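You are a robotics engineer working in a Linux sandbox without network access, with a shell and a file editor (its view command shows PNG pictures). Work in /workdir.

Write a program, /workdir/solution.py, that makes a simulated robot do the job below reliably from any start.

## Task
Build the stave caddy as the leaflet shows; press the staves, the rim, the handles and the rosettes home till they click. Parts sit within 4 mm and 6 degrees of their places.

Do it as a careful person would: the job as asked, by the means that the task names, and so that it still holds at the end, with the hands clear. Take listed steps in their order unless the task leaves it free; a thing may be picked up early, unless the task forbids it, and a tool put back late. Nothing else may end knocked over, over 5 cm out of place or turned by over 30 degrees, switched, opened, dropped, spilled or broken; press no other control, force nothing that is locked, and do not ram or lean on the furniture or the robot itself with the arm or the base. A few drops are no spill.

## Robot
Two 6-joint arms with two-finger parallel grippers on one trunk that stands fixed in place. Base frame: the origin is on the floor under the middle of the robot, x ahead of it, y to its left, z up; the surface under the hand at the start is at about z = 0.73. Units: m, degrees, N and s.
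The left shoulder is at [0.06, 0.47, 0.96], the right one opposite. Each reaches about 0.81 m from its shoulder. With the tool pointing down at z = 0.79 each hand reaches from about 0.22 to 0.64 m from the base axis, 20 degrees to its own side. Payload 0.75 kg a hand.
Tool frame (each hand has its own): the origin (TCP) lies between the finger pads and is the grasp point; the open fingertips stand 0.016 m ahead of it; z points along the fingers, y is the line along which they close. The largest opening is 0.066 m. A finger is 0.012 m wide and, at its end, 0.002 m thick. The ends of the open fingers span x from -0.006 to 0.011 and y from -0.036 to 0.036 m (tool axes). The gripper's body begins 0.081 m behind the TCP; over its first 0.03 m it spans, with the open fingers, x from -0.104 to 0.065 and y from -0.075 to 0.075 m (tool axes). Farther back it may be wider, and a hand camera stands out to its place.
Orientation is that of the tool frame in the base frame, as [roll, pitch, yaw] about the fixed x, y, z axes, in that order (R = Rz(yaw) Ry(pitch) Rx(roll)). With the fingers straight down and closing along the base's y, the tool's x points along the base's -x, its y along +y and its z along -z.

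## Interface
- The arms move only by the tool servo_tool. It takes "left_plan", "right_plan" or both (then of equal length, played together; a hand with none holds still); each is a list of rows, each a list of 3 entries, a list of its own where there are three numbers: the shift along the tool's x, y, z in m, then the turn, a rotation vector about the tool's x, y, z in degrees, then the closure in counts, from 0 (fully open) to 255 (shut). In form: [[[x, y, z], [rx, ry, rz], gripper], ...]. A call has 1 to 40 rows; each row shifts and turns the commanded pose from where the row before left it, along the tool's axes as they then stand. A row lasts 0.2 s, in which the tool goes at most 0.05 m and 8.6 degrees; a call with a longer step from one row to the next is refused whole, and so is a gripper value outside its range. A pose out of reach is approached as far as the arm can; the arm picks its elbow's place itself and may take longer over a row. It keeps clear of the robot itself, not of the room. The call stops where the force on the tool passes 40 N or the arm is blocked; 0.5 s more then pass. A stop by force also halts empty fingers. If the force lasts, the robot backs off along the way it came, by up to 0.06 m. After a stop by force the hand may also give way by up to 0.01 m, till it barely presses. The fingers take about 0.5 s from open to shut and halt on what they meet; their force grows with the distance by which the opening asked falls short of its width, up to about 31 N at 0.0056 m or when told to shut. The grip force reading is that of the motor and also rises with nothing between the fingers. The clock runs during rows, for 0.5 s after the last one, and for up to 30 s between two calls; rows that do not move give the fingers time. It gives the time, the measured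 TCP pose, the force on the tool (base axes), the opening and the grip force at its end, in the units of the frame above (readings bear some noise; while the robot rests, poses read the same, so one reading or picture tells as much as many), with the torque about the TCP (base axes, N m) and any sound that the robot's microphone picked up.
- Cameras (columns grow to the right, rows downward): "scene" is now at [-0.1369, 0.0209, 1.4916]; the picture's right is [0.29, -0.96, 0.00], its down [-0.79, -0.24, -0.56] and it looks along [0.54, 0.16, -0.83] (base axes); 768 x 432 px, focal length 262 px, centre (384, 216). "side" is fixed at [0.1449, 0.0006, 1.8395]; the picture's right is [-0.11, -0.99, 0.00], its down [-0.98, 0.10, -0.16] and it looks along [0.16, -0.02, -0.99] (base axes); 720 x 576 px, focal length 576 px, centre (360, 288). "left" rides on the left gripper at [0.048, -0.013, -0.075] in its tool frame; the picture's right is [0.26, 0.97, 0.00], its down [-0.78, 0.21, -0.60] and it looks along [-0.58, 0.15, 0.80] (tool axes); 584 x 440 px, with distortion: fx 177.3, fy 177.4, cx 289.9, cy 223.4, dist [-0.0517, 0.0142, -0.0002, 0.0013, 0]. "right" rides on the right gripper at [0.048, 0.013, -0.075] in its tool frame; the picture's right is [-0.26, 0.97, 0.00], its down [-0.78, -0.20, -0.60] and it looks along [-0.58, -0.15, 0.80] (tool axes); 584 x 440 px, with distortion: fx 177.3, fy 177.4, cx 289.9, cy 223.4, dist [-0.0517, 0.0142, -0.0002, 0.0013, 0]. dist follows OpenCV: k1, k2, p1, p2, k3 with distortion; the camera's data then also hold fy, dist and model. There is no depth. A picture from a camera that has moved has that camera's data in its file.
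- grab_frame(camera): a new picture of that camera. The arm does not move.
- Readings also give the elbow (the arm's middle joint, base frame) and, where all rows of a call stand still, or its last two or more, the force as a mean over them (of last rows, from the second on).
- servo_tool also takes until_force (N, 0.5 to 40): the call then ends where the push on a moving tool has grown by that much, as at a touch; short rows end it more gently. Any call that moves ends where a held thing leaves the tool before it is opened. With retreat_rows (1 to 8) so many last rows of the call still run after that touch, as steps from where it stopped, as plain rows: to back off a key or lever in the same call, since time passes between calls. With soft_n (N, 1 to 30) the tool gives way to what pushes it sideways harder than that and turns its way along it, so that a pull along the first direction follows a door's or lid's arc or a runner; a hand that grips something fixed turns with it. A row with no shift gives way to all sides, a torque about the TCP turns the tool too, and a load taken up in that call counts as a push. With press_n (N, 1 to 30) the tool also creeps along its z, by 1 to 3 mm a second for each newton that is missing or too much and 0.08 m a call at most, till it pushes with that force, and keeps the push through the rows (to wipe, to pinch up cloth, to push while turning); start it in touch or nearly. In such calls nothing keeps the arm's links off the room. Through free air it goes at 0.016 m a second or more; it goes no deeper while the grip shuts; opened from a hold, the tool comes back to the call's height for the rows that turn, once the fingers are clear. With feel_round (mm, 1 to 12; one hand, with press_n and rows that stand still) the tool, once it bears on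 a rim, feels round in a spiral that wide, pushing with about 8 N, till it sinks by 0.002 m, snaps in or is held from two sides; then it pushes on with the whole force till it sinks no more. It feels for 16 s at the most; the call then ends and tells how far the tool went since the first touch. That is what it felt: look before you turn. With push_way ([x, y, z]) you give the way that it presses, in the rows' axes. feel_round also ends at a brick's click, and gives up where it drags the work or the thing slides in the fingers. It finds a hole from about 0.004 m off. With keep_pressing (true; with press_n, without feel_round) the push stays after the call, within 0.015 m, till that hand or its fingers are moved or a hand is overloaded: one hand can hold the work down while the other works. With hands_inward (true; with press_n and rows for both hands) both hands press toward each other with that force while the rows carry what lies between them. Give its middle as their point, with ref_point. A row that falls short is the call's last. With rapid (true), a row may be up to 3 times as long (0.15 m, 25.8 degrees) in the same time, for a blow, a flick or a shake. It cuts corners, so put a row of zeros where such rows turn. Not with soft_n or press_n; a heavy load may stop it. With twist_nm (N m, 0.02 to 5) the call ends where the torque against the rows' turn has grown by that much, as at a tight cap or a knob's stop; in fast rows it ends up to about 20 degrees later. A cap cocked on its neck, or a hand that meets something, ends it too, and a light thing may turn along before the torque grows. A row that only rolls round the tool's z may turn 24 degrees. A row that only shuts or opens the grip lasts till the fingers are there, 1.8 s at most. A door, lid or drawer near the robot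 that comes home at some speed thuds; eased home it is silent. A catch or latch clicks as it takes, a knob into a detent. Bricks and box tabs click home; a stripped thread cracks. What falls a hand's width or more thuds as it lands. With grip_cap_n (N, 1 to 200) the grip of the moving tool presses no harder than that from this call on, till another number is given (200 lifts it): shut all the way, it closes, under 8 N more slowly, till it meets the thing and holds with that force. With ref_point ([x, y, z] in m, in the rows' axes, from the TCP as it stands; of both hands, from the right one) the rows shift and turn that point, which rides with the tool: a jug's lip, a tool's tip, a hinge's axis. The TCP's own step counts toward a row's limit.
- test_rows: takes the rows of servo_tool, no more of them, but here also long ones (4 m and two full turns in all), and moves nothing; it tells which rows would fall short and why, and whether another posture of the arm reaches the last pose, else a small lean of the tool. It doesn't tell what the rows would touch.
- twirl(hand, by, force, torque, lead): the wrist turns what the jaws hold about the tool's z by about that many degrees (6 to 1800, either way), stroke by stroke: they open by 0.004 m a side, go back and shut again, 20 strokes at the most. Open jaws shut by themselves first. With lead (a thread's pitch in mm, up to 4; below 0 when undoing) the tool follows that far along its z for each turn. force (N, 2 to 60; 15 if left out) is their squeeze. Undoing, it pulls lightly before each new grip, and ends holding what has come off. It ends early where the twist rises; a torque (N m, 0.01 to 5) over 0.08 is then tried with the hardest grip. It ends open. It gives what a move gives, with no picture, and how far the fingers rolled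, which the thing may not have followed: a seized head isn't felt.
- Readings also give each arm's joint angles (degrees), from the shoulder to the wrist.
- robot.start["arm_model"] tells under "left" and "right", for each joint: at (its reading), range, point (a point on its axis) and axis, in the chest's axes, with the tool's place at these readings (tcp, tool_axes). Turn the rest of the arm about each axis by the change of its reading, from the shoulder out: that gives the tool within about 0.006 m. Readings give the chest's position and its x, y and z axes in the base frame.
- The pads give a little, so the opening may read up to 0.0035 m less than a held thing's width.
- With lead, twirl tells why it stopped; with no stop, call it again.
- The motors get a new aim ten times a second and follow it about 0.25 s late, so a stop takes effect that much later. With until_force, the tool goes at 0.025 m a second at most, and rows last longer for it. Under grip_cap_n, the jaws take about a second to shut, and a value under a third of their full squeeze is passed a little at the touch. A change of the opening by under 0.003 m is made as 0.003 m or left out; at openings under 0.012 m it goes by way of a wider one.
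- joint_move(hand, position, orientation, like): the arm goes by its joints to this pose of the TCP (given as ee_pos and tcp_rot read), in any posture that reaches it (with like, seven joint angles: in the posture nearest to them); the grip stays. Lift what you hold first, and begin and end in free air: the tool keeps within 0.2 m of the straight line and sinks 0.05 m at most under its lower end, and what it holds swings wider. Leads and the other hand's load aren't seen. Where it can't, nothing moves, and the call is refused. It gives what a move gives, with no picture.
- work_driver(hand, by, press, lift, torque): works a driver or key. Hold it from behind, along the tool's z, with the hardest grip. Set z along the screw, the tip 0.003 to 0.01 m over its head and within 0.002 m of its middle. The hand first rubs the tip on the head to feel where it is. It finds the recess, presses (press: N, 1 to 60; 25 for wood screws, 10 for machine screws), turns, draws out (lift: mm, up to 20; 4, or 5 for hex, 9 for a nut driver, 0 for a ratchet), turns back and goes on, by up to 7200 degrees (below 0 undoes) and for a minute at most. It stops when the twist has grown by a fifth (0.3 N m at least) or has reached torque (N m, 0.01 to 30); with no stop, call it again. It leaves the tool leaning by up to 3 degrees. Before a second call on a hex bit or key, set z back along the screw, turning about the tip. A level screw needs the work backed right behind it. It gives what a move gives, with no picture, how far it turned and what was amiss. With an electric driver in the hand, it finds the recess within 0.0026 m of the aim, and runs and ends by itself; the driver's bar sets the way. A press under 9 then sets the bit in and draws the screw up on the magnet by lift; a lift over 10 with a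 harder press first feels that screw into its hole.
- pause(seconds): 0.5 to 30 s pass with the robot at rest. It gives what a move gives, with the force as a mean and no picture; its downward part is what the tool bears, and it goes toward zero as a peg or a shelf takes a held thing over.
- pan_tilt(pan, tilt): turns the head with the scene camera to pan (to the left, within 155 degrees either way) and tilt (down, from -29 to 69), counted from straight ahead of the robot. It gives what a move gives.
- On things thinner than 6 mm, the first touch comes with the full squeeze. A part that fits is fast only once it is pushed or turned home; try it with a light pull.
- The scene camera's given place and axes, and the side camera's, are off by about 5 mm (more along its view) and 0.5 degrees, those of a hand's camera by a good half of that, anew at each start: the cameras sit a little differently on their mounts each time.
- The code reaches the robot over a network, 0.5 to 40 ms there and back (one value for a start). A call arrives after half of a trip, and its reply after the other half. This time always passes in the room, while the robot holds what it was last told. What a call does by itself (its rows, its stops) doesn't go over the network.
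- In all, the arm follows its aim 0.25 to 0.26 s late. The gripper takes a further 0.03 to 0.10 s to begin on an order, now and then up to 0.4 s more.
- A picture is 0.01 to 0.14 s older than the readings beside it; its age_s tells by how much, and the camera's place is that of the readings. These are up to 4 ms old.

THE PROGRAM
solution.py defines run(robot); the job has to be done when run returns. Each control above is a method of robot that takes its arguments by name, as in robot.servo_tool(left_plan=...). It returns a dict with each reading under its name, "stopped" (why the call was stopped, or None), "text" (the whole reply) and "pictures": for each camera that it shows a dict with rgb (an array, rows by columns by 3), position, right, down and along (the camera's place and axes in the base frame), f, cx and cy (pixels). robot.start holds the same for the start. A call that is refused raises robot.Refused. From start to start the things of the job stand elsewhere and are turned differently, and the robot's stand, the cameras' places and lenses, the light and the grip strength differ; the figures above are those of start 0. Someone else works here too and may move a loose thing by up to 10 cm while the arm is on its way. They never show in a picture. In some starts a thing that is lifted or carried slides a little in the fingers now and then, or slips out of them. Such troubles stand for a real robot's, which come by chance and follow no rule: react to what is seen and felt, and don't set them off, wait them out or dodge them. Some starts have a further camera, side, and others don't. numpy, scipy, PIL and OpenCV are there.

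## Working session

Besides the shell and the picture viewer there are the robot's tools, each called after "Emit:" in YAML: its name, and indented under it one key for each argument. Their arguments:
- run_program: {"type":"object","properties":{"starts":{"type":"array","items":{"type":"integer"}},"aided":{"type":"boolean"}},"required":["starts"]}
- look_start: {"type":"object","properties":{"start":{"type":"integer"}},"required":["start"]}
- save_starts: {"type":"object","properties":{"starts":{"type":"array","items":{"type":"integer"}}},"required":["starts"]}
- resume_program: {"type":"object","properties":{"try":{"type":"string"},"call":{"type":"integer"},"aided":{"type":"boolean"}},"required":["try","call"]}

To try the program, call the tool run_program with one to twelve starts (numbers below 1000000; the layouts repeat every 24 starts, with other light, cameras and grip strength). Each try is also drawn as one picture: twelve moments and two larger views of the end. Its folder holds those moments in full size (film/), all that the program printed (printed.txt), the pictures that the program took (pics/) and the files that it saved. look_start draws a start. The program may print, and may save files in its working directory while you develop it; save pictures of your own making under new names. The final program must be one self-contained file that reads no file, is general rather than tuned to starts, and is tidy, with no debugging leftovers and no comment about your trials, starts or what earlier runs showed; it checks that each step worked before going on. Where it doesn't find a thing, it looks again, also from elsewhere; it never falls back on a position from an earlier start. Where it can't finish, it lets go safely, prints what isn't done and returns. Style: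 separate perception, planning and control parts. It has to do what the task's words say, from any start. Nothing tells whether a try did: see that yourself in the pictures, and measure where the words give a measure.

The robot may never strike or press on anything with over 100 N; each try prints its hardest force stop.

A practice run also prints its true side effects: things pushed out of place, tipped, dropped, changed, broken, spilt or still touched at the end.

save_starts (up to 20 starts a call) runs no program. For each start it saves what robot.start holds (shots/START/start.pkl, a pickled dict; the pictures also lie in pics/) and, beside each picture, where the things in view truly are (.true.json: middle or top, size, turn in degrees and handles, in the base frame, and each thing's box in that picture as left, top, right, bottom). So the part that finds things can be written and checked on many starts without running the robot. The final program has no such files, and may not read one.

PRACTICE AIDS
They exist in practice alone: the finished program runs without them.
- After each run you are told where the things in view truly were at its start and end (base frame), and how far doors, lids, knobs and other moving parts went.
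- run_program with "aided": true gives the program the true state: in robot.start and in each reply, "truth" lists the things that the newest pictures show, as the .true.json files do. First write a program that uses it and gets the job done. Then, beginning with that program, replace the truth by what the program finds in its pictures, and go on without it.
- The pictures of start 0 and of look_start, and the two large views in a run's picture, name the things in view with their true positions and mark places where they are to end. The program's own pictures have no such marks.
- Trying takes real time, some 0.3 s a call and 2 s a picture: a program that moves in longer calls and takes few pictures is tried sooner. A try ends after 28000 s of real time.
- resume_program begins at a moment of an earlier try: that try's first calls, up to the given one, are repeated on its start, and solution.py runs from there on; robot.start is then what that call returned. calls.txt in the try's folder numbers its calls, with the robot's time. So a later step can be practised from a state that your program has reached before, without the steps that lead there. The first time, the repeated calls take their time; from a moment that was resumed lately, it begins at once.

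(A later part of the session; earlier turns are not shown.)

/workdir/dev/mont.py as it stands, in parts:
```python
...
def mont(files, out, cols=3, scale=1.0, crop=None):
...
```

```bash
cd /workdir; cat dev/src/80_steps.py
```

```text
# ======================================================================================
# The job: its steps
# ======================================================================================

TCP = np.zeros(3)
TRIES = 14
BAND_PLAY, BAND_PINCH = 0.5 * MM, 0.5 * MM
TRIAL_SHIFTS = [(-0.4, 0), (-0.4, 0), (-1.9, 0), (1.1, 0), (-0.4, 1.5), (-0.4, -1.5)]


class Job(Scout):
    @property
    def clicks(self):
        return self.left.clicks + self.right.clicks

    @property
    def clicked(self):
        """Whether a click has been heard since the present part was taken."""
        return self.clicks > self.earlier_clicks

    def persist(self, arm, take, put, sits):
        """Takes a part and puts it in its place, again and again until it sits there."""
        self.misses, self.offered, self.earlier_clicks = 0, False, self.clicks
        for self.tries in range(TRIES):
            try:
                if not arm.holds:
                    take(arm)
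                    self.earlier_clicks = self.clicks
                put(arm)
            except Trouble:
                self.back_off(arm)
            if not arm.holds and sits(arm):
                return
        raise Trouble("it does not come to sit right")

    def back_off(self, arm):
        """Takes the hand straight up, with empty fingers a little apart; starts anew if it is stopped."""
        for _ in range(3):
            with contextlib.suppress(Trouble):
                arm.relax()
                if not arm.holds:
                    arm.grip(min(arm.width + 8 * MM, OPEN))
                arm.rise(max(self.crossing(arm) - arm.target[2, 3], 0), stride=0.02)
                return
        raise Trouble("the %s hand does not come clear" % arm.name)

    def push_home(self, arm, tool, point, depth, opening, firmly=True):
        """Pushes the load into its holes, from a pose at their mouths, and lets go once it has sunk by depth.

        It is not pressed where the hand has landed wide; after each miss it is aimed a little differently.
        """
        mouth, self.offered = apply(tool, point), True
        ahead, aside = TRIAL_SHIFTS[self.misses % len(TRIAL_SHIFTS)]
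        aim = shifted(tool, spin(2, bearing(mouth - arm.chain.shoulder)) @ (ahead, aside, 0) * MM)
        for _ in range(4):
            arm.settle(shifted(aim, 4.5 * MM * UP), point, within=MM, tries=3)
            before = arm.at(point) - apply(aim, point)  # dev
            arm.move(shifted(aim, -3 * MM * UP), stride=0.003, free=False)
            miss = arm.at(point) - apply(aim, point)
            note("land", before / MM, miss / MM)
            if miss[2] < -0.7 * MM or np.linalg.norm(miss[:2]) < 1.4 * MM:
                break
            arm.move(shifted(aim, 8 * MM * UP), stride=0.004, free=False)
        for followed, deeper in (((1.5 if firmly else 0.3) * MM, 1.2 * depth), (0.8 * depth, 2.2 * depth)):
            if not self.clicked and arm.at(point)[2] < mouth[2] - followed:
                arm.move(shifted(aim, -deeper * UP), stride=0.003, free=False)
        if firmly and not self.clicked:
            arm.press(aim, point, 16, mouth[2] - 0.018, mouth[2] - depth)
        note("try", ahead, aside, before / MM, miss / MM, (arm.at(point) - mouth) / MM, arm.force)
        if not self.clicked and arm.at(point)[2] > mouth[2] - depth:
            self.misses += 1
            arm.move(shifted(aim, 0.012 * UP), stride=0.004, free=False)
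            if not self.rimmed or self.spot_caddy(arm.past_load(arm.look())):
                raise Trouble("it has missed its hole")
            # The caddy has come along, so the pin is in its hole after all.
            note("STUCK")
            arm.move(shifted(aim, -2 * MM * UP), stride=0.003, free=False)
        arm.grip(opening)

    def tap_home(self, arm, point, place, blocks, give):
        """Sets the shut fingertips on a point, draws it over its place and presses; returns whether it bore them."""
        tool, tip = tapping_pose(arm.chain, point, blocks)
        arm.travel(shifted(tool, 6 * MM * UP), max(tool[2, 3] + 0.02, arm.target[2, 3]), 0)
        arm.settle(shifted(tool, 4 * MM * UP), tip, within=MM)
        arm.move(shifted(tool, -3 * MM * UP), stride=0.003, free=False)
        arm.bear(tool, tip, 5)
        if not self.clicked:
            arm.press(shifted(tool, place - point), tip, 31, point[2] - give)
        bore = arm.at(tip)[2] > point[2] - give
        arm.rise(0.025)
        return bore

    # The base

    def centre_base(self):
        """Hauls the base to where both arms reach it well."""
        points, room = sight_room([view for _, view in self.table_views], self.places["base"])
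        spot, far, self.clearing = work_spot(points, room, self.places["base"])
        note("spot", spot[:2, 3], far[:2, 3])
        arm = self.right
        for _ in range(8):
            self.seek_caddy(arm)
            base = self.places["base"]
            turn = wrap(yaw_of(spot) - yaw_of(base), 180)
            way, detour = apart(base, spot), apart(base, far)
            note("base", base[:2, 3], yaw_of(base))
            if way < 0.015 and abs(turn) < 18:
                break
            end, way = (far, detour) if abs(turn) > 20 + way / 0.0015 and way < detour else (spot, way)
            end = flat_pose(*end[:3, 3], yaw_of(base) + np.sign(turn) * min(abs(turn), 10 + way / 0.0015))
            other = self.left if arm is self.right else self.right
            if plan_haul(other.chain, base, end)[0] > plan_haul(arm.chain, base, end)[0] + 0.1:
                self.park(arm)
                arm = other
                continue
            with contextlib.suppress(Trouble):
                self.haul(arm, base, end)
            arm.relax()
            arm.rise(0.04)
            arm.closure = 0
        self.park(self.left)

    def haul(self, arm, start, end):
        _, grip, width = plan_haul(arm.chain, start, end)
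        note("haul", arm.name, width, _, tilt_of(grip))
        corner = lowest_corner(30)
        arm.travel(shifted(start @ grip, 6 * MM * UP), 0.85, width)
        arm.settle(shifted(start @ grip, 6 * MM * UP), corner, within=1.2 * MM)
        arm.move(shifted(start @ grip, -3 * MM * UP), stride=0.004, free=False)
        arm.bear(start @ grip, corner, 8)
        depth = arm.at(corner)[2]
        note("depth", (depth - BASE_TOP) / MM)
        if depth < BASE_TOP - 0.011:
            raise Trouble("the fingertips have missed the base")
        distance, angle = gap(start, end)
        count = int(max(distance / 0.018, angle / 8)) + 1
        for share in np.r_[np.arange(1, count + 1) / count, 1]:
            arm.bear(blend(start, end, share) @ grip, corner, 8)
            self.places["base"] = levelled(arm.tool @ inverse(grip), BASE_TOP)
            if arm.at(corner)[2] > depth + 3.5 * MM:
                raise Trouble("the fingertips have come out of the holes")

    # The pad

    def lay_pad(self):
        self.seek_caddy(self.right)
        self.pad_drift = np.zeros(3)
        self.persist(self.right, self.take_pad, self.put_pad, self.pad_sits)

    def take_pad(self, arm):
        pad = self.seek_pad()
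        blocks = self.tray_blocks() + [Block(self.places["rim"], BASE_HALF, self.places["rim"][2, 3])]
        easy, grip, pad, _ = best_transfer(arm.chain, pad_grips(), OPEN, (either_way(pad), blocks, 0.06),
                                           (either_way(self.places["base"]), [], 0.06))
        note("pad grip", pad[:3, 3] / MM, easy, 180 - tilt_of(grip), grip[:3, 3] / MM)
        if easy < 0 and ease(arm.chain, pad @ grip, OPEN, blocks, 0.06) < 0.2 and self.tries < 5:
            self.places["pad"] = roomier_place(arm.chain, pad, blocks)
            self.slide_pad(arm, pad, self.places["pad"], blocks)
            raise Trouble("the pad had no room for the hand")
        arm.travel(shifted(pad @ grip, 0.045 * UP), SAFE_HEIGHT, OPEN)
        pads = find_pads(arm.look(), pad[:2, 3], 0.08, pad[2, 3], ANY_LEVEL)
        if not pads or gap(turned_like(pads[0], pad), pad)[0] > 0.015:
            raise Trouble("the pad is no longer where it was")
        pad = turned_like(pads[0], pad)
        arm.move(shifted(pad @ grip, 0.018 * UP))
        arm.settle(shifted(pad @ grip, 0.018 * UP))
        arm.move(pad @ grip, stride=0.008)
        held = inverse(pad) @ arm.tool
        arm.grip(0.052)
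        note("pad width", arm.width, (held - grip)[:3, 3] / MM)
        if not arm.holds:
            raise Trouble("the pad is not in the fingers")
        arm.load, arm.load_bodies = inverse(shifted(grip, (held - grip)[:3, 3] * [1, 0, 1])), [PAD_BODY]
        arm.taken_at = pad @ grip
        arm.rise(0.02)

    def slide_pad(self, arm, pad, end, blocks):
        """Sets both fingertips on the pad and slides it to another pose."""
        grip, width, lean = plan_slide(arm.chain, pad, end, blocks)
        note("slide", (end - pad)[:3, 3] / MM, wrap(yaw_of(end) - yaw_of(pad)), lean, width, yaw_of(pad @ grip), clearance(pad @ grip, width, blocks))
        arm.travel(shifted(pad @ grip, 0.11 * UP), self.floor, width)
        arm.move(shifted(pad @ grip, 8 * MM * UP), stride=0.02)
        arm.move(shifted(pad @ grip, -2 * MM * UP), stride=0.003, free=False)
        for share in np.linspace(0, 1, 6):
            arm.bear(blend(pad, end, share) @ grip, lowest_corner(lean), 6)
        self.back_off(arm)

    def put_pad(self, arm):
        self.seek_caddy(arm)
        base = shifted(self.places["base"], -self.pad_drift)
        tool = easiest(arm.chain, [place @ inverse(arm.load) for place in either_way(base)], arm.width)
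        arm.travel(shifted(tool, 5 * MM * UP), BASE_TOP + 0.06)
        arm.settle(shifted(tool, 5 * MM * UP))
        arm.move(shifted(tool, -0.5 * MM * UP), stride=0.003, free=False)
        arm.grip(OPEN)
        arm.rise(0.03)

    def pad_sits(self, arm):
        """Whether the pad lies in the middle of the base; a small miss is allowed for in the next try."""
        pad, base = self.sight_laid_pad(arm), self.places["base"]
        if pad is None:
            return False
        self.places["pad"] = pad
        distance, angle = gap(pad, base)
        if distance < 5 * MM:
            self.pad_drift += 0.6 * (pad - base)[:3, 3]
        return max(distance / MM, angle) < min(2 + 0.25 * self.tries, 4)

    def mind_pad(self, arm):
        """Slides the pad back to the middle of the base if it has been jogged."""
        for _ in range(4):
            pad, base = self.sight_laid_pad(arm), self.places["base"]
            if pad is None:
                continue
            distance, angle = gap(pad, base)
            if distance < 3 * MM and angle < 4.5:
                return
            end = pose(blend(pad, base, 1.4)[:3, 3], blend(pad, base, 2 * (angle > 4))[:3, :3])
            with contextlib.suppress(Trouble):
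                self.slide_pad(arm, pad, end, self.stave_blocks())
        if pad is None:
            raise Trouble("the pad is no longer on the base")

    # The staves

    def set_staves(self):
        for self.slot in np.flatnonzero(self.racked):
            self.hole, self.upended, self.turned = self.free_holes()[-1], False, False
            self.places.pop("stave", None)
            self.persist(self.right, self.take_stave, self.put_stave, self.stave_sits)
            self.racked[self.slot] = False
            self.mind_pad(self.right)
            checkpoint(self, "stave")

    def free_holes(self):
        """The base's empty holes, beginning with the one nearest to the right shoulder."""
        distances = np.linalg.norm(apply(self.places["base"], STAVE_HOLES) - self.right.chain.shoulder, axis=1)
        return [hole for hole in distances.argsort() if not self.standing[hole]]

    def stave_top(self):
        return apply(self.places["base"], STAVE_HOLES[self.hole] + (STAVE_TOP - BASE_TOP) * UP)

    def take_stave(self, arm):
        """Takes the next stave from the rack, to which it may yet slip back, or from where it has fallen."""
        if self.upended:
            return self.turn_stave(arm)
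        if not self.racked[self.slot]:
            return self.gather_stave(arm)
        foot = apply(self.places["rack"], RACK_PLACES[self.slot])
        grip = self.over_stave(arm, foot, self.tray_blocks(without=self.slot))
        note("stave", self.slot, "hole", self.hole, 180 - tilt_of(grip))
        view = arm.look()
        rack, backing, _ = fit_rack(view, self.places["rack"], self.racked)
        seen = apply(rack, RACK_PLACES[self.slot])
        note("racked", (seen - foot) / MM, backing, _[self.slot])
        if backing < 0.35:
            self.seek_rack()
            raise Trouble("the stave rack is no longer where it was")
        self.places["rack"], self.racked[self.slot] = rack, False
        if self.tries:
            _, top, backing = sight_loose_stave([view], seen)
            note("leans?", (top - seen) / MM, backing)
            if backing > 0.5:
                seen = top - STAVE_LENGTH * UP
            elif fit_rack(view, rack, self.racked)[2][self.slot] > 0.88:
                return self.gather_stave(arm)
        self.close_on(arm, self.reach_for(arm, pose(seen), grip, 0.026, 0.012 * UP), [STAVE_BODY])
        self.racked[self.slot] = True
        if arm.width < 6 * MM and self.tries < 2:
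            arm.grip(0.026)
            raise Trouble("the stave is at the fingers' edge")
        arm.rise(0.025)

    def over_stave(self, arm, foot, blocks):
        """Takes the open fingers over an upright stave; returns the grip for it."""
        _, (pick, _) = stave_grip(arm.chain, [(foot + STAVE_LENGTH * UP, 0.026, blocks, 0.11),
                                              (self.stave_top(), 0.02, self.stave_blocks(), 0.11)])
        arm.travel(shifted(pick, 0.035 * UP), self.floor, 0.04)
        return shifted(pick, -foot)

    def pluck_stave(self, arm):
        """Takes a stave that has stayed upright on the pad or the base; returns whether there was one."""
        self.spot_caddy(self.look_at(arm, self.places["base"][:3, 3], 0.26) or arm.look())
        foot = find_stray_stave(self.all_round(arm, self.places["base"][:3, 3], 0.26), self.places["base"])
        if foot is None:
            return False
        grip = self.over_stave(arm, foot, self.stave_blocks())
        _, top, backing = sight_loose_stave([self.past_staves(arm.look())], foot)
        note("stray again", (top - foot) / MM, backing)
        seen = top - STAVE_LENGTH * UP if backing > 0.5 else foot
        self.close_on(arm, self.reach_for(arm, pose(seen), grip, 0.026, 0.012 * UP), [STAVE_BODY])
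        arm.rise(0.025)
        return True

    def gather_stave(self, arm):
        """Takes a fallen stave by its top; one on the base, or one that is hard to get at, is laid down elsewhere instead."""
        if self.pluck_stave(arm):
            return
        stave = self.seek_stave()
        on_base = self.off_base(apply(stave, STAVE_AXIS)) < 0
        if not on_base:
            self.mind_pad(arm)
        self.hole = self.free_holes()[0]
< truncated lines 306-348 >
...e Trouble("the stave lies out of the hands' reach")
        with self.turn_of(arm):
            self.pick_stave(arm, stave, grip)
            self.set_down(arm, bed @ FROM_FOOT @ inverse(arm.load))
            self.places["stave"] = bed

    @contextlib.contextmanager
    def turn_of(self, arm):
        """Leaves the middle of the table to one arm for a while, and then to the right one again."""
        if arm is self.left:
            self.park(self.right)
        try:
            yield
        finally:
            self.back_off(arm)
            self.park(self.left)

    def shove_base(self, point, blocks):
        """Pushes the base, with the shut fingertips, a little away from what lies at this point beside it."""
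        base = self.places["base"]
        local = apply(inverse(base), point)[:2]
        axis = np.argmax(np.abs(local) - BASE_HALF)
        out = np.sign(local[axis]) * base[:3, axis]
        arm = self.left if out[1] > 0.5 else self.right
        tool, tip = tapping_pose(arm.chain, base[:3, 3] + (BASE_HALF[axis] + 4 * MM) * out - 6 * MM * UP, blocks)
        note("shove", arm.name, out, 180 - tilt_of(tool), clearance(tool, 0.0, blocks))
        with self.turn_of(arm):
            arm.travel(shifted(tool, 0.01 * (out + UP)), self.floor, 0)
            arm.settle(shifted(tool, 0.01 * out), tip, within=MM)
            arm.move(shifted(tool, -0.022 * out), shifted(tool, -0.01 * out), stride=0.004, free=False)
        self.places["base"] = shifted(base, -0.02 * out)

    def pick_stave(self, arm, stave, grip):
        """Takes a lying stave. If the fingers shut over it, it may lie against an edge, and is scraped towards the base."""
        self.places["stave"] = stave
        arm.travel(shifted(stave @ grip, 0.025 * UP), self.floor, 0.04)
        seen, likeness = fit_lying_stave([self.past_upright(arm.look())], stave, [0], range(-8, 9, 2))
        note("lying again", apply(inverse(stave), seen[:3, 3]) / MM, gap(seen, stave)[1], likeness)
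        if likeness < 0.1:
            self.mistaken.append(stave)
            raise Trouble("the stave is no longer where it was")
        self.reach_for(arm, seen, grip, 0.018, 0.012 * UP)
        arm.move(shifted(seen @ grip, -7 * MM * UP), stride=0.003, free=False)
        arm.load, arm.load_bodies = inverse(arm.tool) @ seen @ FROM_FOOT, [STAVE_BODY]
        arm.grip(0)
        note("picked", arm.width, (arm.tool - seen @ grip)[:3, 3] / MM, arm.force)
        if not arm.holds:
            tool = arm.tool
            inward = tool[:3, 1] * np.sign(tool[:3, 1] @ (self.places["base"] - tool)[:3, 3])
            for way in (-7, 5, 14):
                arm.bear(shifted(tool, way * MM * inward), FINGERTIP * UP, 4)
            raise Trouble("the stave is not in the fingers")
        if not 5.7 * MM < arm.width < 12 * MM:
            self.mistaken.append(stave)
            arm.grip(0.03)
            raise Trouble("that was no stave")
        arm.rise(0.04)

    def put_stave(self, arm):
        """Sights the stave and the base together, then pushes it in.

        A hand that leans far sees the base only from over the hole, and a firm push would swing the stave in its fingers.
        """
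        rotation = holding_pose(arm.chain, self.stave_top(), arm.load, self.stave_blocks())[:3, :3]
        leaning = rotation[2, 2] > -0.67

        def upright(foot):
            return grip_at(foot, turn_onto(rotation @ arm.load[:3, 2], UP) @ rotation, arm.load[:3, 3])

        def sight(view, close):
            stave, backing = sight_held_stave([view, close], arm.tool, arm.tool @ arm.load)
            if self.tries:
                # One that had slipped may have stood on top of the rack, and is then held lower down.
                other = sight_held_stave([view, close], arm.tool, arm.tool @ arm.load @ pose(RACK_HEIGHT * UP))
                stave, backing = other if other[1] > max(backing + 0.12, 0.6) else (stave, backing)
            note("held", apply(inverse(arm.tool), stave[:3, 3]) / MM - arm.load[:3, 3] / MM, tilt_of(stave), backing)
            if backing < 0.35:
                raise Trouble("the stave is not to be seen in the fingers")
            arm.load = inverse(arm.tool) @ stave

        if leaning:
            view = self.seek_caddy(arm)
            arm.travel(upright(self.stave_top() + 0.016 * UP), self.crossing(arm))
            sight(view, arm.look())
            arm.move(upright(self.stave_top() + 0.016 * UP), upright(self.stave_top() - 0.072 * UP))
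        else:
            arm.travel(upright(apply(self.places["base"], (0, 0, 0.1))), self.crossing(arm))
            view = arm.look()
            self.confirm_caddy(arm, arm.past_load(view))
            arm.travel(upright(apply(self.places["base"], (0, 0, 0.028))), arm.target[2, 3])
        close = arm.look()
        sight(view, close)
        if leaning:
            self.spot_caddy(arm.past_load(close))
        else:
            self.confirm_caddy(arm, arm.past_load(close))
        hole, foot = apply(self.places["base"], STAVE_HOLES[self.hole]), arm.load[:3, 3]
        arm.move(upright(hole + 0.028 * UP))
        arm.move(upright(hole + 0.004 * UP))
        self.push_home(arm, upright(hole), foot, 5.5 * MM, 0.02, firmly=not leaning)
        arm.rise(0.035)

    def stave_sits(self, arm):
        """Whether a stave stands in the hole; if none has clicked, the fingertips feel for it and press it home.

        Its ends look alike, but only its foot clicks: one that had fallen and does not click stands on its head.
        """
        offered, self.offered, firm, absent = self.offered, False, 0, 0
        while offered and not self.clicked and firm < 2 and absent < 2:
            arm.closure = 0
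            views = [self.seek_caddy(arm) for _ in range(2)]
            _, top, backing = sight_loose_stave(views, self.stave_top() - (STAVE_LENGTH - MM) * UP)
            note("in hole?", (top - self.stave_top()) / MM, backing)
            if self.tap_home(arm, top if backing > 0.3 else self.stave_top(), self.stave_top(), self.stave_blocks(), 6 * MM):
                firm += 1
            else:
                absent += 0.25 if backing > 0.5 else 1
            note("tapped", self.clicked, firm, absent)
        self.upended = firm == 2 and not self.clicked and "stave" in self.places and self.tries < TRIES - 5
        self.standing[self.hole] = offered and absent < 2 and not self.upended
        return self.standing[self.hole]

    # The bands

    def slip_on_bands(self):
        self.park(self.right)
        while self.layers < len(BANDS):
            self.colour = BANDS[self.layers]
            self.persist(self.left, self.take_band, self.put_band, self.band_sits)
            self.layers += 1
            checkpoint(self, "band")
        self.park(self.left)

    def band_places(self, depth):
        """The poses of a band whose underside is so far below the staves' tops."""
        return either_way(levelled(self.places["base"], STAVE_TOP - depth))

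    def take_band(self, arm):
        ends = self.band_places(0.012), self.stave_blocks(), 0.05
        if self.caught is not None:
            return self.free_band(arm, *plan_hooking(arm.chain, self.caught, self.stave_blocks(), ends)[1:3])
        _, grip, band, _ = plan_hooking(arm.chain, self.seek_band(self.colour), self.band_blocks(), ends)
        note("band grip", band[:3, 3] / MM, tilt_of(band), 180 - tilt_of(grip), grip[:3, 3] / MM)
        arm.travel(shifted(band @ grip, 0.07 * UP), SAFE_HEIGHT, 0.04)
        seen, backing = fit_band([arm.look().shrunk(2)], band)
        note("band again", (seen - band)[:3, 3] / MM, backing)
        if backing < 0.4:
            raise Trouble("the band is no longer where it was")
        self.hook(arm, seen, grip)
        self.lift_clear(arm)

    def free_band(self, arm, grip, band):
        """Lifts off a band that has caught on the staves' tops."""
        note("free", band[2, :2], grip[:3, 3] / MM, 180 - tilt_of(grip), ease(arm.chain, band @ grip, 0.022, self.stave_blocks()))
        arm.travel(shifted(band @ grip, 0.04 * band[:3, 2]), SAFE_HEIGHT, 0.022)
        self.hook(arm, band, grip)
        arm.rise(STAVE_TOP + 0.02 - apply(band, np.vstack(BAND_BODY))[:, 2].min(), stride=0.006)
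        arm.taken_at = easiest(arm.chain, [place @ grip for place in either_way(self.places[self.colour])], 0.022)

    def hook(self, arm, band, grip):
        """A grip would squash a band. So the fingers leave its wall some play, and roll until it hangs in them."""
        self.reach_for(arm, shifted(band, 4 * MM * band[:3, 2]), grip, 0.022, 0.018 * band[:3, 2])
        arm.move(band @ grip, stride=0.003, free=False)
        arm.taken_at, miss = band @ grip, apply(inverse(band @ grip), arm.at(TCP))
        note("band reached", miss / MM)
        grip = grip @ pose(miss * [1, 0, 1])
        self.leave_play(arm)
        droop = np.degrees(np.arctan((arm.width - BAND_WALL) / (16 * MM)))
        arm.move(band @ about_wall(droop + 5) @ grip, stride=0.003, free=False)
        note("rolled", arm.width)
        if arm.width < BAND_WALL - BAND_PINCH:
            arm.grip(0.022)
            raise Trouble("the fingers pinch the band")
        arm.hooking, arm.load, arm.load_bodies = arm.closure, inverse(about_wall(droop) @ grip), BAND_BODY

    def leave_play(self, arm):
        """Shuts the fingers on a band's wall, which they do only roughly, until they leave it the right play."""
        width = BAND_WALL + BAND_PLAY
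        for attempt in range(9):
            arm.grip(width)
            note("band play", arm.width, width)
            excess = arm.width - BAND_WALL - BAND_PLAY
            if arm.holds:
                break
            if -0.6 * MM < excess < (0.35 + 0.1 * attempt) * MM:
                return
            width = BAND_WALL + BAND_PLAY - np.clip(0.3 * excess, -0.25 * MM, 0.25 * MM)
            arm.grip(0.014)
        arm.grip(0.022)
        raise Trouble("the fingers pinch the band")

    def reach_for(self, arm, part, grip, width, offset):
        """Comes to a part from this offset, with the fingers so far apart; returns the grip that it has got to."""
        tool = arm.taken_at = part @ grip
        arm.closure = closure_for(width)
        arm.move(shifted(tool, offset), stride=0.02)
        arm.settle(shifted(tool, offset), within=1.2 * MM, tries=3)
        arm.move(tool, stride=0.008)
        miss = apply(inverse(tool), arm.at(TCP))
        note("reached", miss / MM)
        if np.linalg.norm(miss) > 7 * MM:
            raise Trouble("the fingers have met something")
        return grip @ pose(miss * [1, 0, 1])

    def close_on(self, arm, grip, bodies):
        """Shuts the fingers on a part that they have reached with this grip."""
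        arm.load, arm.load_bodies = inverse(grip), bodies
        arm.grip(0)
        note("closed", arm.width)
        if not arm.holds:
            raise Trouble("it is not in the fingers")

    def set_down(self, arm, tool):
        """Lets go of the load at this pose of the tool."""
        above = shifted(tool, (max(PLATFORM_EDGE + 0.1 - tool[0, 3], 0), 0, 0.04))
        arm.travel(above, self.crossing(arm))
        arm.move(shifted(tool, 0.02 * UP), shifted(tool, MM * UP), stride=0.008, free=False)
        arm.grip(min(arm.width + 0.016, OPEN))
        arm.rise(0.04)

    def put_back(self, arm):
        self.set_down(arm, arm.taken_at)

    def lift_clear(self, arm):
        """Lifts the load off the tray; where the robot's platform stands out over it, it is drawn forward first."""
        corners, start = apply(arm.tool @ arm.load, np.vstack(arm.load_bodies)), arm.target
        forward = PLATFORM_EDGE + 0.02 - corners[:, 0].min()
        if forward > 0.005:
            lift = np.clip(PLATFORM_FACE[0] + 2 * MM - corners[:, 2].max(), 0.01, 0.03)
            arm.move(shifted(start, lift * UP), shifted(start, (forward, 0, lift)), stride=0.012, free=False)
        arm.rise(start[2, 3] + 0.03 - arm.target[2, 3])

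    def hover(self, arm, places, blocks=()):
        """Holds the load at the easiest of these poses and takes a picture."""
        tool = easiest(arm.chain, [place @ inverse(arm.load) for place in places], arm.width, blocks, 0.02)
        arm.travel(tool, max(tool[2, 3], self.crossing(arm)))
        return arm.look()

    def confirm_caddy(self, arm, view):
        """Notes where the view shows the base. If it does not, the base is sought from elsewhere, and a second try makes do with that."""
        known, tool = self.places["base"], arm.target
        if not self.spot_caddy(view):
            self.seek_caddy(arm)
            if not self.tries or apart(known, self.places["base"]) > 4 * MM:
                raise Trouble("the base is no longer where it was")
            arm.travel(tool, self.crossing(arm))

    def put_band(self, arm):
        """Hooks the band's far corner over the staves, draws it back until the near one clears them, and lowers it."""
        views, tools, taken, self.offered = [], [], arm.load, True
        near = np.sign(inverse(taken)[:3, 3]) * [1, 1, 0]

        def sight(view):
            views.append(view)
            tools.append(arm.tool)
            arm.load, contrast = sight_held_band(views, tools, taken)
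            if contrast < 0.52 or arm.width < BAND_WALL - BAND_PINCH:
                self.set_down(arm, shifted(arm.taken_at, 0.022 * UP))
                raise Trouble("the band does not hang right in the fingers")
            self.confirm_caddy(arm, arm.past_load(view))

        def held_at(drawn, up, tilt):
            band = turned_like(self.band_places(0)[0], arm.tool @ arm.load)
            turn = from_rotvec(tilt * np.cross(near, UP) * [1, 0.6, 0])
            return band @ pose((drawn * near + up * UP) * MM, turn) @ inverse(arm.load)

        sight(self.hover(arm, self.band_places(-0.035)))
        arm.move(held_at(-3, 18, 8))
        sight(arm.look())
        arm.settle(held_at(-3, 13, 8), arm.load[:3, 3], within=0.8 * MM)
        checkpoint(self, "low")
        for stage in [held_at(-3, 0, 8)], [held_at(-1, -1, 8)], [held_at(-1, -6, 4), held_at(-0.5, -13, 1)]:
            arm.move(*stage, stride=0.003, free=False)
            note("stage", apply(inverse(held_at(0, 0, 0) @ arm.load), apply(arm.tool, arm.load[:3, 3])) / MM * (near + UP))
            checkpoint(self, "low")
        arm.grip(0.03)
        arm.rise(0.05)

    def band_sits(self, arm):
        """Whether the band lies level round the staves; one that has caught on them is noted."""
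        arm.closure, views = 0, []
        while self.offered and len(views) < 2:
            views.append(self.past_staves(self.seek_caddy(arm)))
            band = sight_placed_band(views, self.places["base"], self.layers)
            sits = band is not None and tilt_of(band) < 4 and gap(band, levelled(self.places["base"], self.layer_height()))[0] < 9 * MM
            self.caught = None if sits else band
            if sits:
                return True
        return False
```

```bash
cd /workdir/runs/097_start315; ls pics | head -8; ls pics | grep png | tail -5; sed -n 640,900p calls.txt | awk '{printf "%s:%s:%s ", $1,$2,substr($4,1,5)} END{print ""}'; cat pics/$(ls pics | grep json | sed -n 200p)
```

```text
000_left.json
000_left.png
000_right.json
000_right.png
000_scene.json
000_scene.png
000_side.json
000_side.png
991_right.png
993_right.png
995_right.png
997_right.png
999_right.png
640:1188.9:grab_ 641:1194.5:servo 642:1194.5:grab_ 643:1204.4:servo 644:1204.4:grab_ 645:1207.0:servo 646:1207.0:grab_ 647:1213.2:servo 648:1213.2:grab_ 649:1215.5:servo 650:1217.5:servo 651:1218.8:servo 652:1220.4:servo 653:1222.1:servo 654:1224.1:servo 655:1229.8:servo 656:1229.9:grab_ 657:1233.7:servo 658:1233.8:grab_ 659:1237.5:servo 660:1239.3:servo 661:1241.4:servo 662:1242.6:servo 663:1245.3:servo 664:1247.3:servo 665:1249.7:servo 666:1251.8:servo 667:1251.8:grab_ 668:1257.9:servo 669:1257.9:grab_ 670:1259.9:servo 671:1260.0:grab_ 672:1264.1:servo 673:1264.2:grab_ 674:1266.5:servo 675:1267.8:servo 676:1269.6:servo 677:1271.1:servo 678:1272.7:servo 679:1274.6:servo 680:1276.2:servo 681:1277.9:servo 682:1279.9:servo 683:1284.8:servo 684:1284.9:grab_ 685:1288.9:servo 686:1288.9:grab_ 687:1292.8:servo 688:1294.4:servo 689:1295.7:servo 690:1297.5:servo 691:1299.2:servo 692:1301.2:servo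 693:1302.9:servo 694:1305.7:servo 695:1307.6:servo 696:1310.0:servo 697:1313.2:servo 698:1313.2:grab_ 699:1319.1:servo 700:1322.2:servo 701:1322.3:grab_ 702:1328.1:servo 703:1328.2:grab_ 704:1330.2:servo 705:1332.0:servo 706:1333.5:servo 707:1335.5:servo 708:1340.4:servo 709:1340.5:grab_ 710:1343.5:servo 711:1345.2:servo 712:1346.6:servo 713:1347.5:servo 714:1349.1:servo 715:1350.2:servo 716:1351.6:servo 717:1353.5:servo 718:1355.1:servo 719:1356.6:servo 720:1358.6:servo 721:1360.5:servo 722:1362.5:servo 723:1364.2:servo 724:1364.3:grab_ 725:1367.6:servo 726:1367.6:grab_ 727:1374.2:servo 728:1376.0:servo 729:1377.7:servo 730:1380.2:servo 731:1380.3:grab_ 732:1382.1:servo 733:1383.4:servo 734:1385.0:servo 735:1386.9:servo 736:1388.7:servo 737:1393.7:servo 738:1393.7:grab_ 739:1395.5:servo 740:1397.7:servo 741:1397.7:grab_ 742:1399.7:servo 743:1400.9:servo 744:1402.4:servo 745:1404.2:servo 746:1405.3:servo 747:1406.7:servo 748:1408.6:servo 749:1410.2:servo 750:1411.7:servo 751:1413.7:servo 752:1415.2:servo 753:1417.6:servo 754:1419.9:servo 755:1420.0:grab_ 756:1427.5:servo 757:1429.1:servo 758:1431.6:servo 759:1431.7:grab_ 760:1433.2:servo 761:1435.0:servo 762:1436.7:servo 763:1438.5:servo 764:1443.6:servo 765:1443.7:grab_ 766:1445.5:servo 767:1447.4:servo 768:1447.5:grab_ 769:1449.2:servo 770:1451.1:servo 771:1453.0:servo 772:1454.6:servo 773:1455.7:servo 774:1457.5:servo 775:1459.0:servo 776:1461.0:servo 777:1462.5:servo 778:1464.9:servo 779:1468.4:servo 780:1468.5:grab_ 781:1473.1:servo 782:1473.1:grab_ 783:1482.9:servo 784:1482.9:grab_ 785:1485.8:servo 786:1486.7:servo 787:1487.7:servo 788:1489.4:servo 789:1491.2:servo 790:1493.1:servo 791:1498.3:servo 792:1498.3:grab_ 793:1500.5:servo 794:1500.5:grab_ 795:1502.6:servo 796:1504.3:servo 797:1506.1:servo 798:1507.8:servo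 799:1509.5:servo 800:1511.1:servo 801:1512.8:servo 802:1514.6:servo 803:1516.3:servo 804:1517.3:servo 805:1519.2:servo 806:1520.8:servo 807:1522.3:servo 808:1524.3:servo 809:1526.2:servo 810:1528.2:servo 811:1531.7:servo 812:1531.8:grab_ 813:1534.4:servo 814:1534.4:grab_ 815:1543.1:servo 816:1543.1:grab_ 817:1546.0:servo 818:1546.9:servo 819:1548.6:servo 820:1550.2:servo 821:1552.1:servo 822:1555.9:servo 823:1556.0:grab_ 824:1558.2:servo 825:1558.2:grab_ 826:1560.7:servo 827:1562.5:servo 828:1563.6:servo 829:1565.4:servo 830:1567.1:servo 831:1568.9:servo 832:1570.4:servo 833:1572.2:servo 834:1573.9:servo 835:1575.5:servo 836:1577.2:servo 837:1578.5:servo 838:1580.5:servo 839:1582.4:servo 840:1582.5:grab_ 841:1585.1:servo 842:1586.9:servo 843:1588.8:servo 844:1591.8:servo 845:1591.8:grab_ 846:1595.5:servo 847:1597.0:servo 848:1598.6:servo 849:1600.1:servo 850:1601.7:servo 851:1602.6:servo 852:1604.2:servo 853:1605.9:servo 854:1607.0:servo 855:1608.8:servo 856:1610.7:servo 857:1613.1:servo 858:1613.1:grab_ 859:1618.0:servo 860:1619.5:servo 861:1621.3:servo 862:1622.8:servo 863:1624.6:servo 864:1625.9:servo 865:1627.7:servo 866:1629.6:servo 867:1631.6:servo 868:1631.6:grab_ 869:1636.2:servo 870:1637.4:servo 871:1639.1:servo 872:1640.1:servo 873:1641.0:servo 874:1642.7:servo 875:1644.4:servo 876:1645.6:servo 877:1647.3:servo 878:1649.3:servo 879:1651.6:servo 880:1651.7:grab_ 881:1653.8:servo 882:1653.9:grab_ 883:1656.1:servo 884:1656.1:grab_ 885:1658.5:servo 886:1658.5:grab_ 887:1662.2:servo 888:1662.2:grab_ 889:1665.0:servo 890:1665.0:grab_ 891:1667.1:servo 892:1667.1:grab_ 893:1670.1:servo 894:1670.1:grab_ 895:1672.8:servo 896:1672.8:grab_ 897:1675.6:servo 898:1675.6:grab_ 899:1678.6:servo 900:1678.7:grab_ 
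{"position": [0.4422, -0.083, 1.0092], "right": [-0.0382, 0.9741, 0.2227], "down": [0.6601, -0.1428, 0.7375], "along": [0.7503, 0.1753, -0.6375], "f": 177.3, "cx": 289.9, "cy": 223.4, "fy": 177.4, "dist": [-0.0517, 0.0142, -0.0002, 0.0013, 0], "model": "radial", "age_s": 0.028}
```

```bash
cd /workdir/dev; cat mont.py; P=../runs/097_start315/pics; python mont.py $P/780_right.png $P/782_right.png $P/784_right.png $P/792_right.png $P/794_right.png $P/812_right.png $P/814_right.png $P/816_right.png $P/823_right.png -s 0.8
```

```text
import sys, cv2, numpy as np, os
def mont(files, out, cols=3, scale=1.0, crop=None):
    ims=[]
    for f in files:
        im=cv2.imread(f) if isinstance(f,str) else f
        if crop: im=im[crop[1]:crop[3],crop[0]:crop[2]]
        im=cv2.resize(im,None,fx=scale,fy=scale,interpolation=cv2.INTER_CUBIC if scale>1 else cv2.INTER_AREA)
        if isinstance(f,str): cv2.putText(im,os.path.basename(f)[:-4],(4,14),0,0.5,(0,255,255),1)
        ims.append(im)
    H=max(i.shape[0] for i in ims); W=max(i.shape[1] for i in ims)
    ims=[cv2.copyMakeBorder(i,0,H-i.shape[0]+2,0,W-i.shape[1]+2,0) for i in ims]
    while len(ims)%cols: ims.append(np.zeros_like(ims[0]))
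    cv2.imwrite(out,np.vstack([np.hstack(ims[i:i+cols]) for i in range(0,len(ims),cols)]))
if __name__=='__main__':
    import argparse
    a=argparse.ArgumentParser(); a.add_argument('files',nargs='+'); a.add_argument('-o',default='/workdir/v/a.png'); a.add_argument('-c',type=int,default=3); a.add_argument('-s',type=float,default=1); a.add_argument('--crop',type=int,nargs=4)
    a=a.parse_args(); mont(a.files,a.o,a.c,a.s,a.crop)[ WARN:0@0.038] global loadsave.cpp:275 findDecoder imread_('../runs/097_start315/pics/780_right.png'): can't open/read file: check file path/integrity
Traceback (most recent call last):
  File "/workdir/dev/mont.py", line 17, in <module>
    a=a.parse_args(); mont(a.files,a.o,a.c,a.s,a.crop)
                      ~~~~^^^^^^^^^^^^^^^^^^^^^^^^^^^^
  File "/workdir/dev/mont.py", line 7, in mont
    im=cv2.resize(im,None,fx=scale,fy=scale,interpolation=cv2.INTER_CUBIC if scale>1 else cv2.INTER_AREA)
cv2.error: OpenCV(4.12.0) /io/opencv/modules/imgproc/src/resize.cpp:4208: error: (-215:Assertion failed) !ssize.empty() in function 'resize'
```

View /workdir/v/a.png

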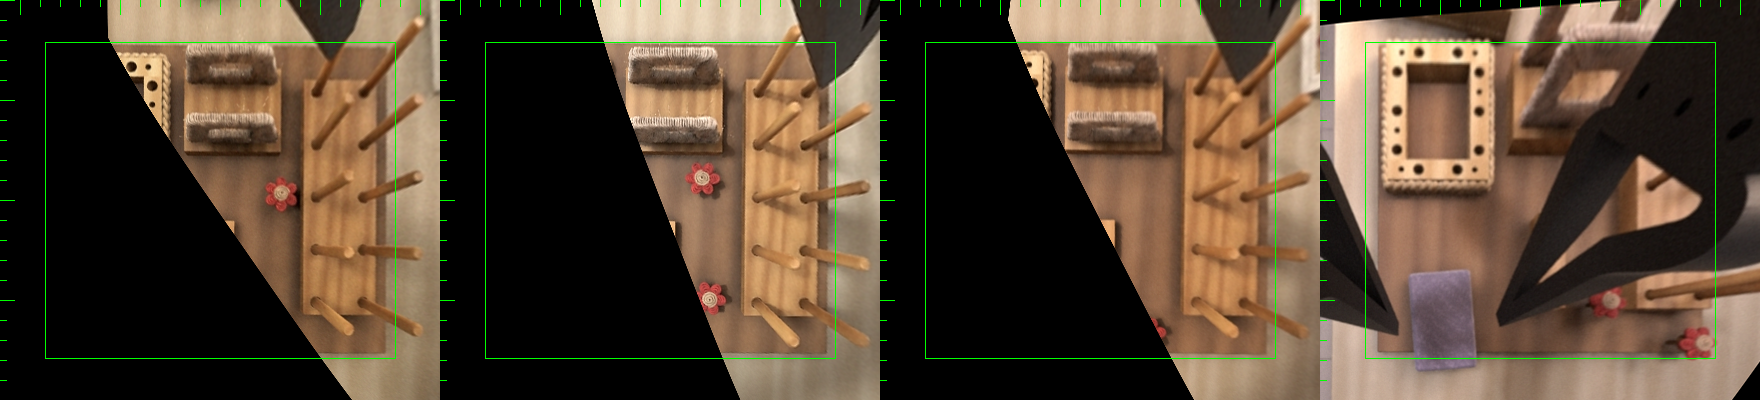

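```bash
cd /workdir/runs/097_start315; ls pics | grep png | sort -n | awk -F_ '$1>740 && $1<930' | tr '\n' ' '
```

```text
743_left.png 745_left.png 758_left.png 761_right.png 763_right.png 769_right.png 784_right.png 786_right.png 792_right.png 799_right.png 802_right.png 816_right.png 820_right.png 826_right.png 830_right.png 842_right.png 844_right.png 846_right.png 854_right.png 856_right.png 875_right.png 877_right.png 879_right.png 886_right.png 888_right.png 903_right.png 908_right.png 922_right.png 
```

```bash
cd /workdir/dev; cat > pm.py <<'E'
import sys,os,glob,cv2
from mont import mont
run=glob.glob('/workdir/runs/'+sys.argv[1]+'*')[0]
calls=[int(l.split()[0]) for l in open(run+'/calls.txt') if 'grab_frame' in l]
pics=sorted([p for p in os.listdir(run+'/pics') if p.endswith('png') and not p.startswith('000')],key=lambda p:int(p.split('_')[0]))
assert len(calls)==len(pics),(len(calls),len(pics))
m=dict(zip(calls,pics))
want=eval(sys.argv[2]); s=float(sys.argv[3]) if len(sys.argv)>3 else 0.7
ims=[]
for c in want:
    if c in m:
        im=cv2.imread(run+'/pics/'+m[c]); cv2.putText(im,'%d %s'%(c,m[c]),(4,20),0,0.7,(0,255,255),2); ims.append(im)
mont(ims,'/workdir/v/a.png',int(sys.argv[4]) if len(sys.argv)>4 else 3,s)
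E
python pm.py 097_start315 "range(779,860)" 0.7 4
```

```text
(no output)
```

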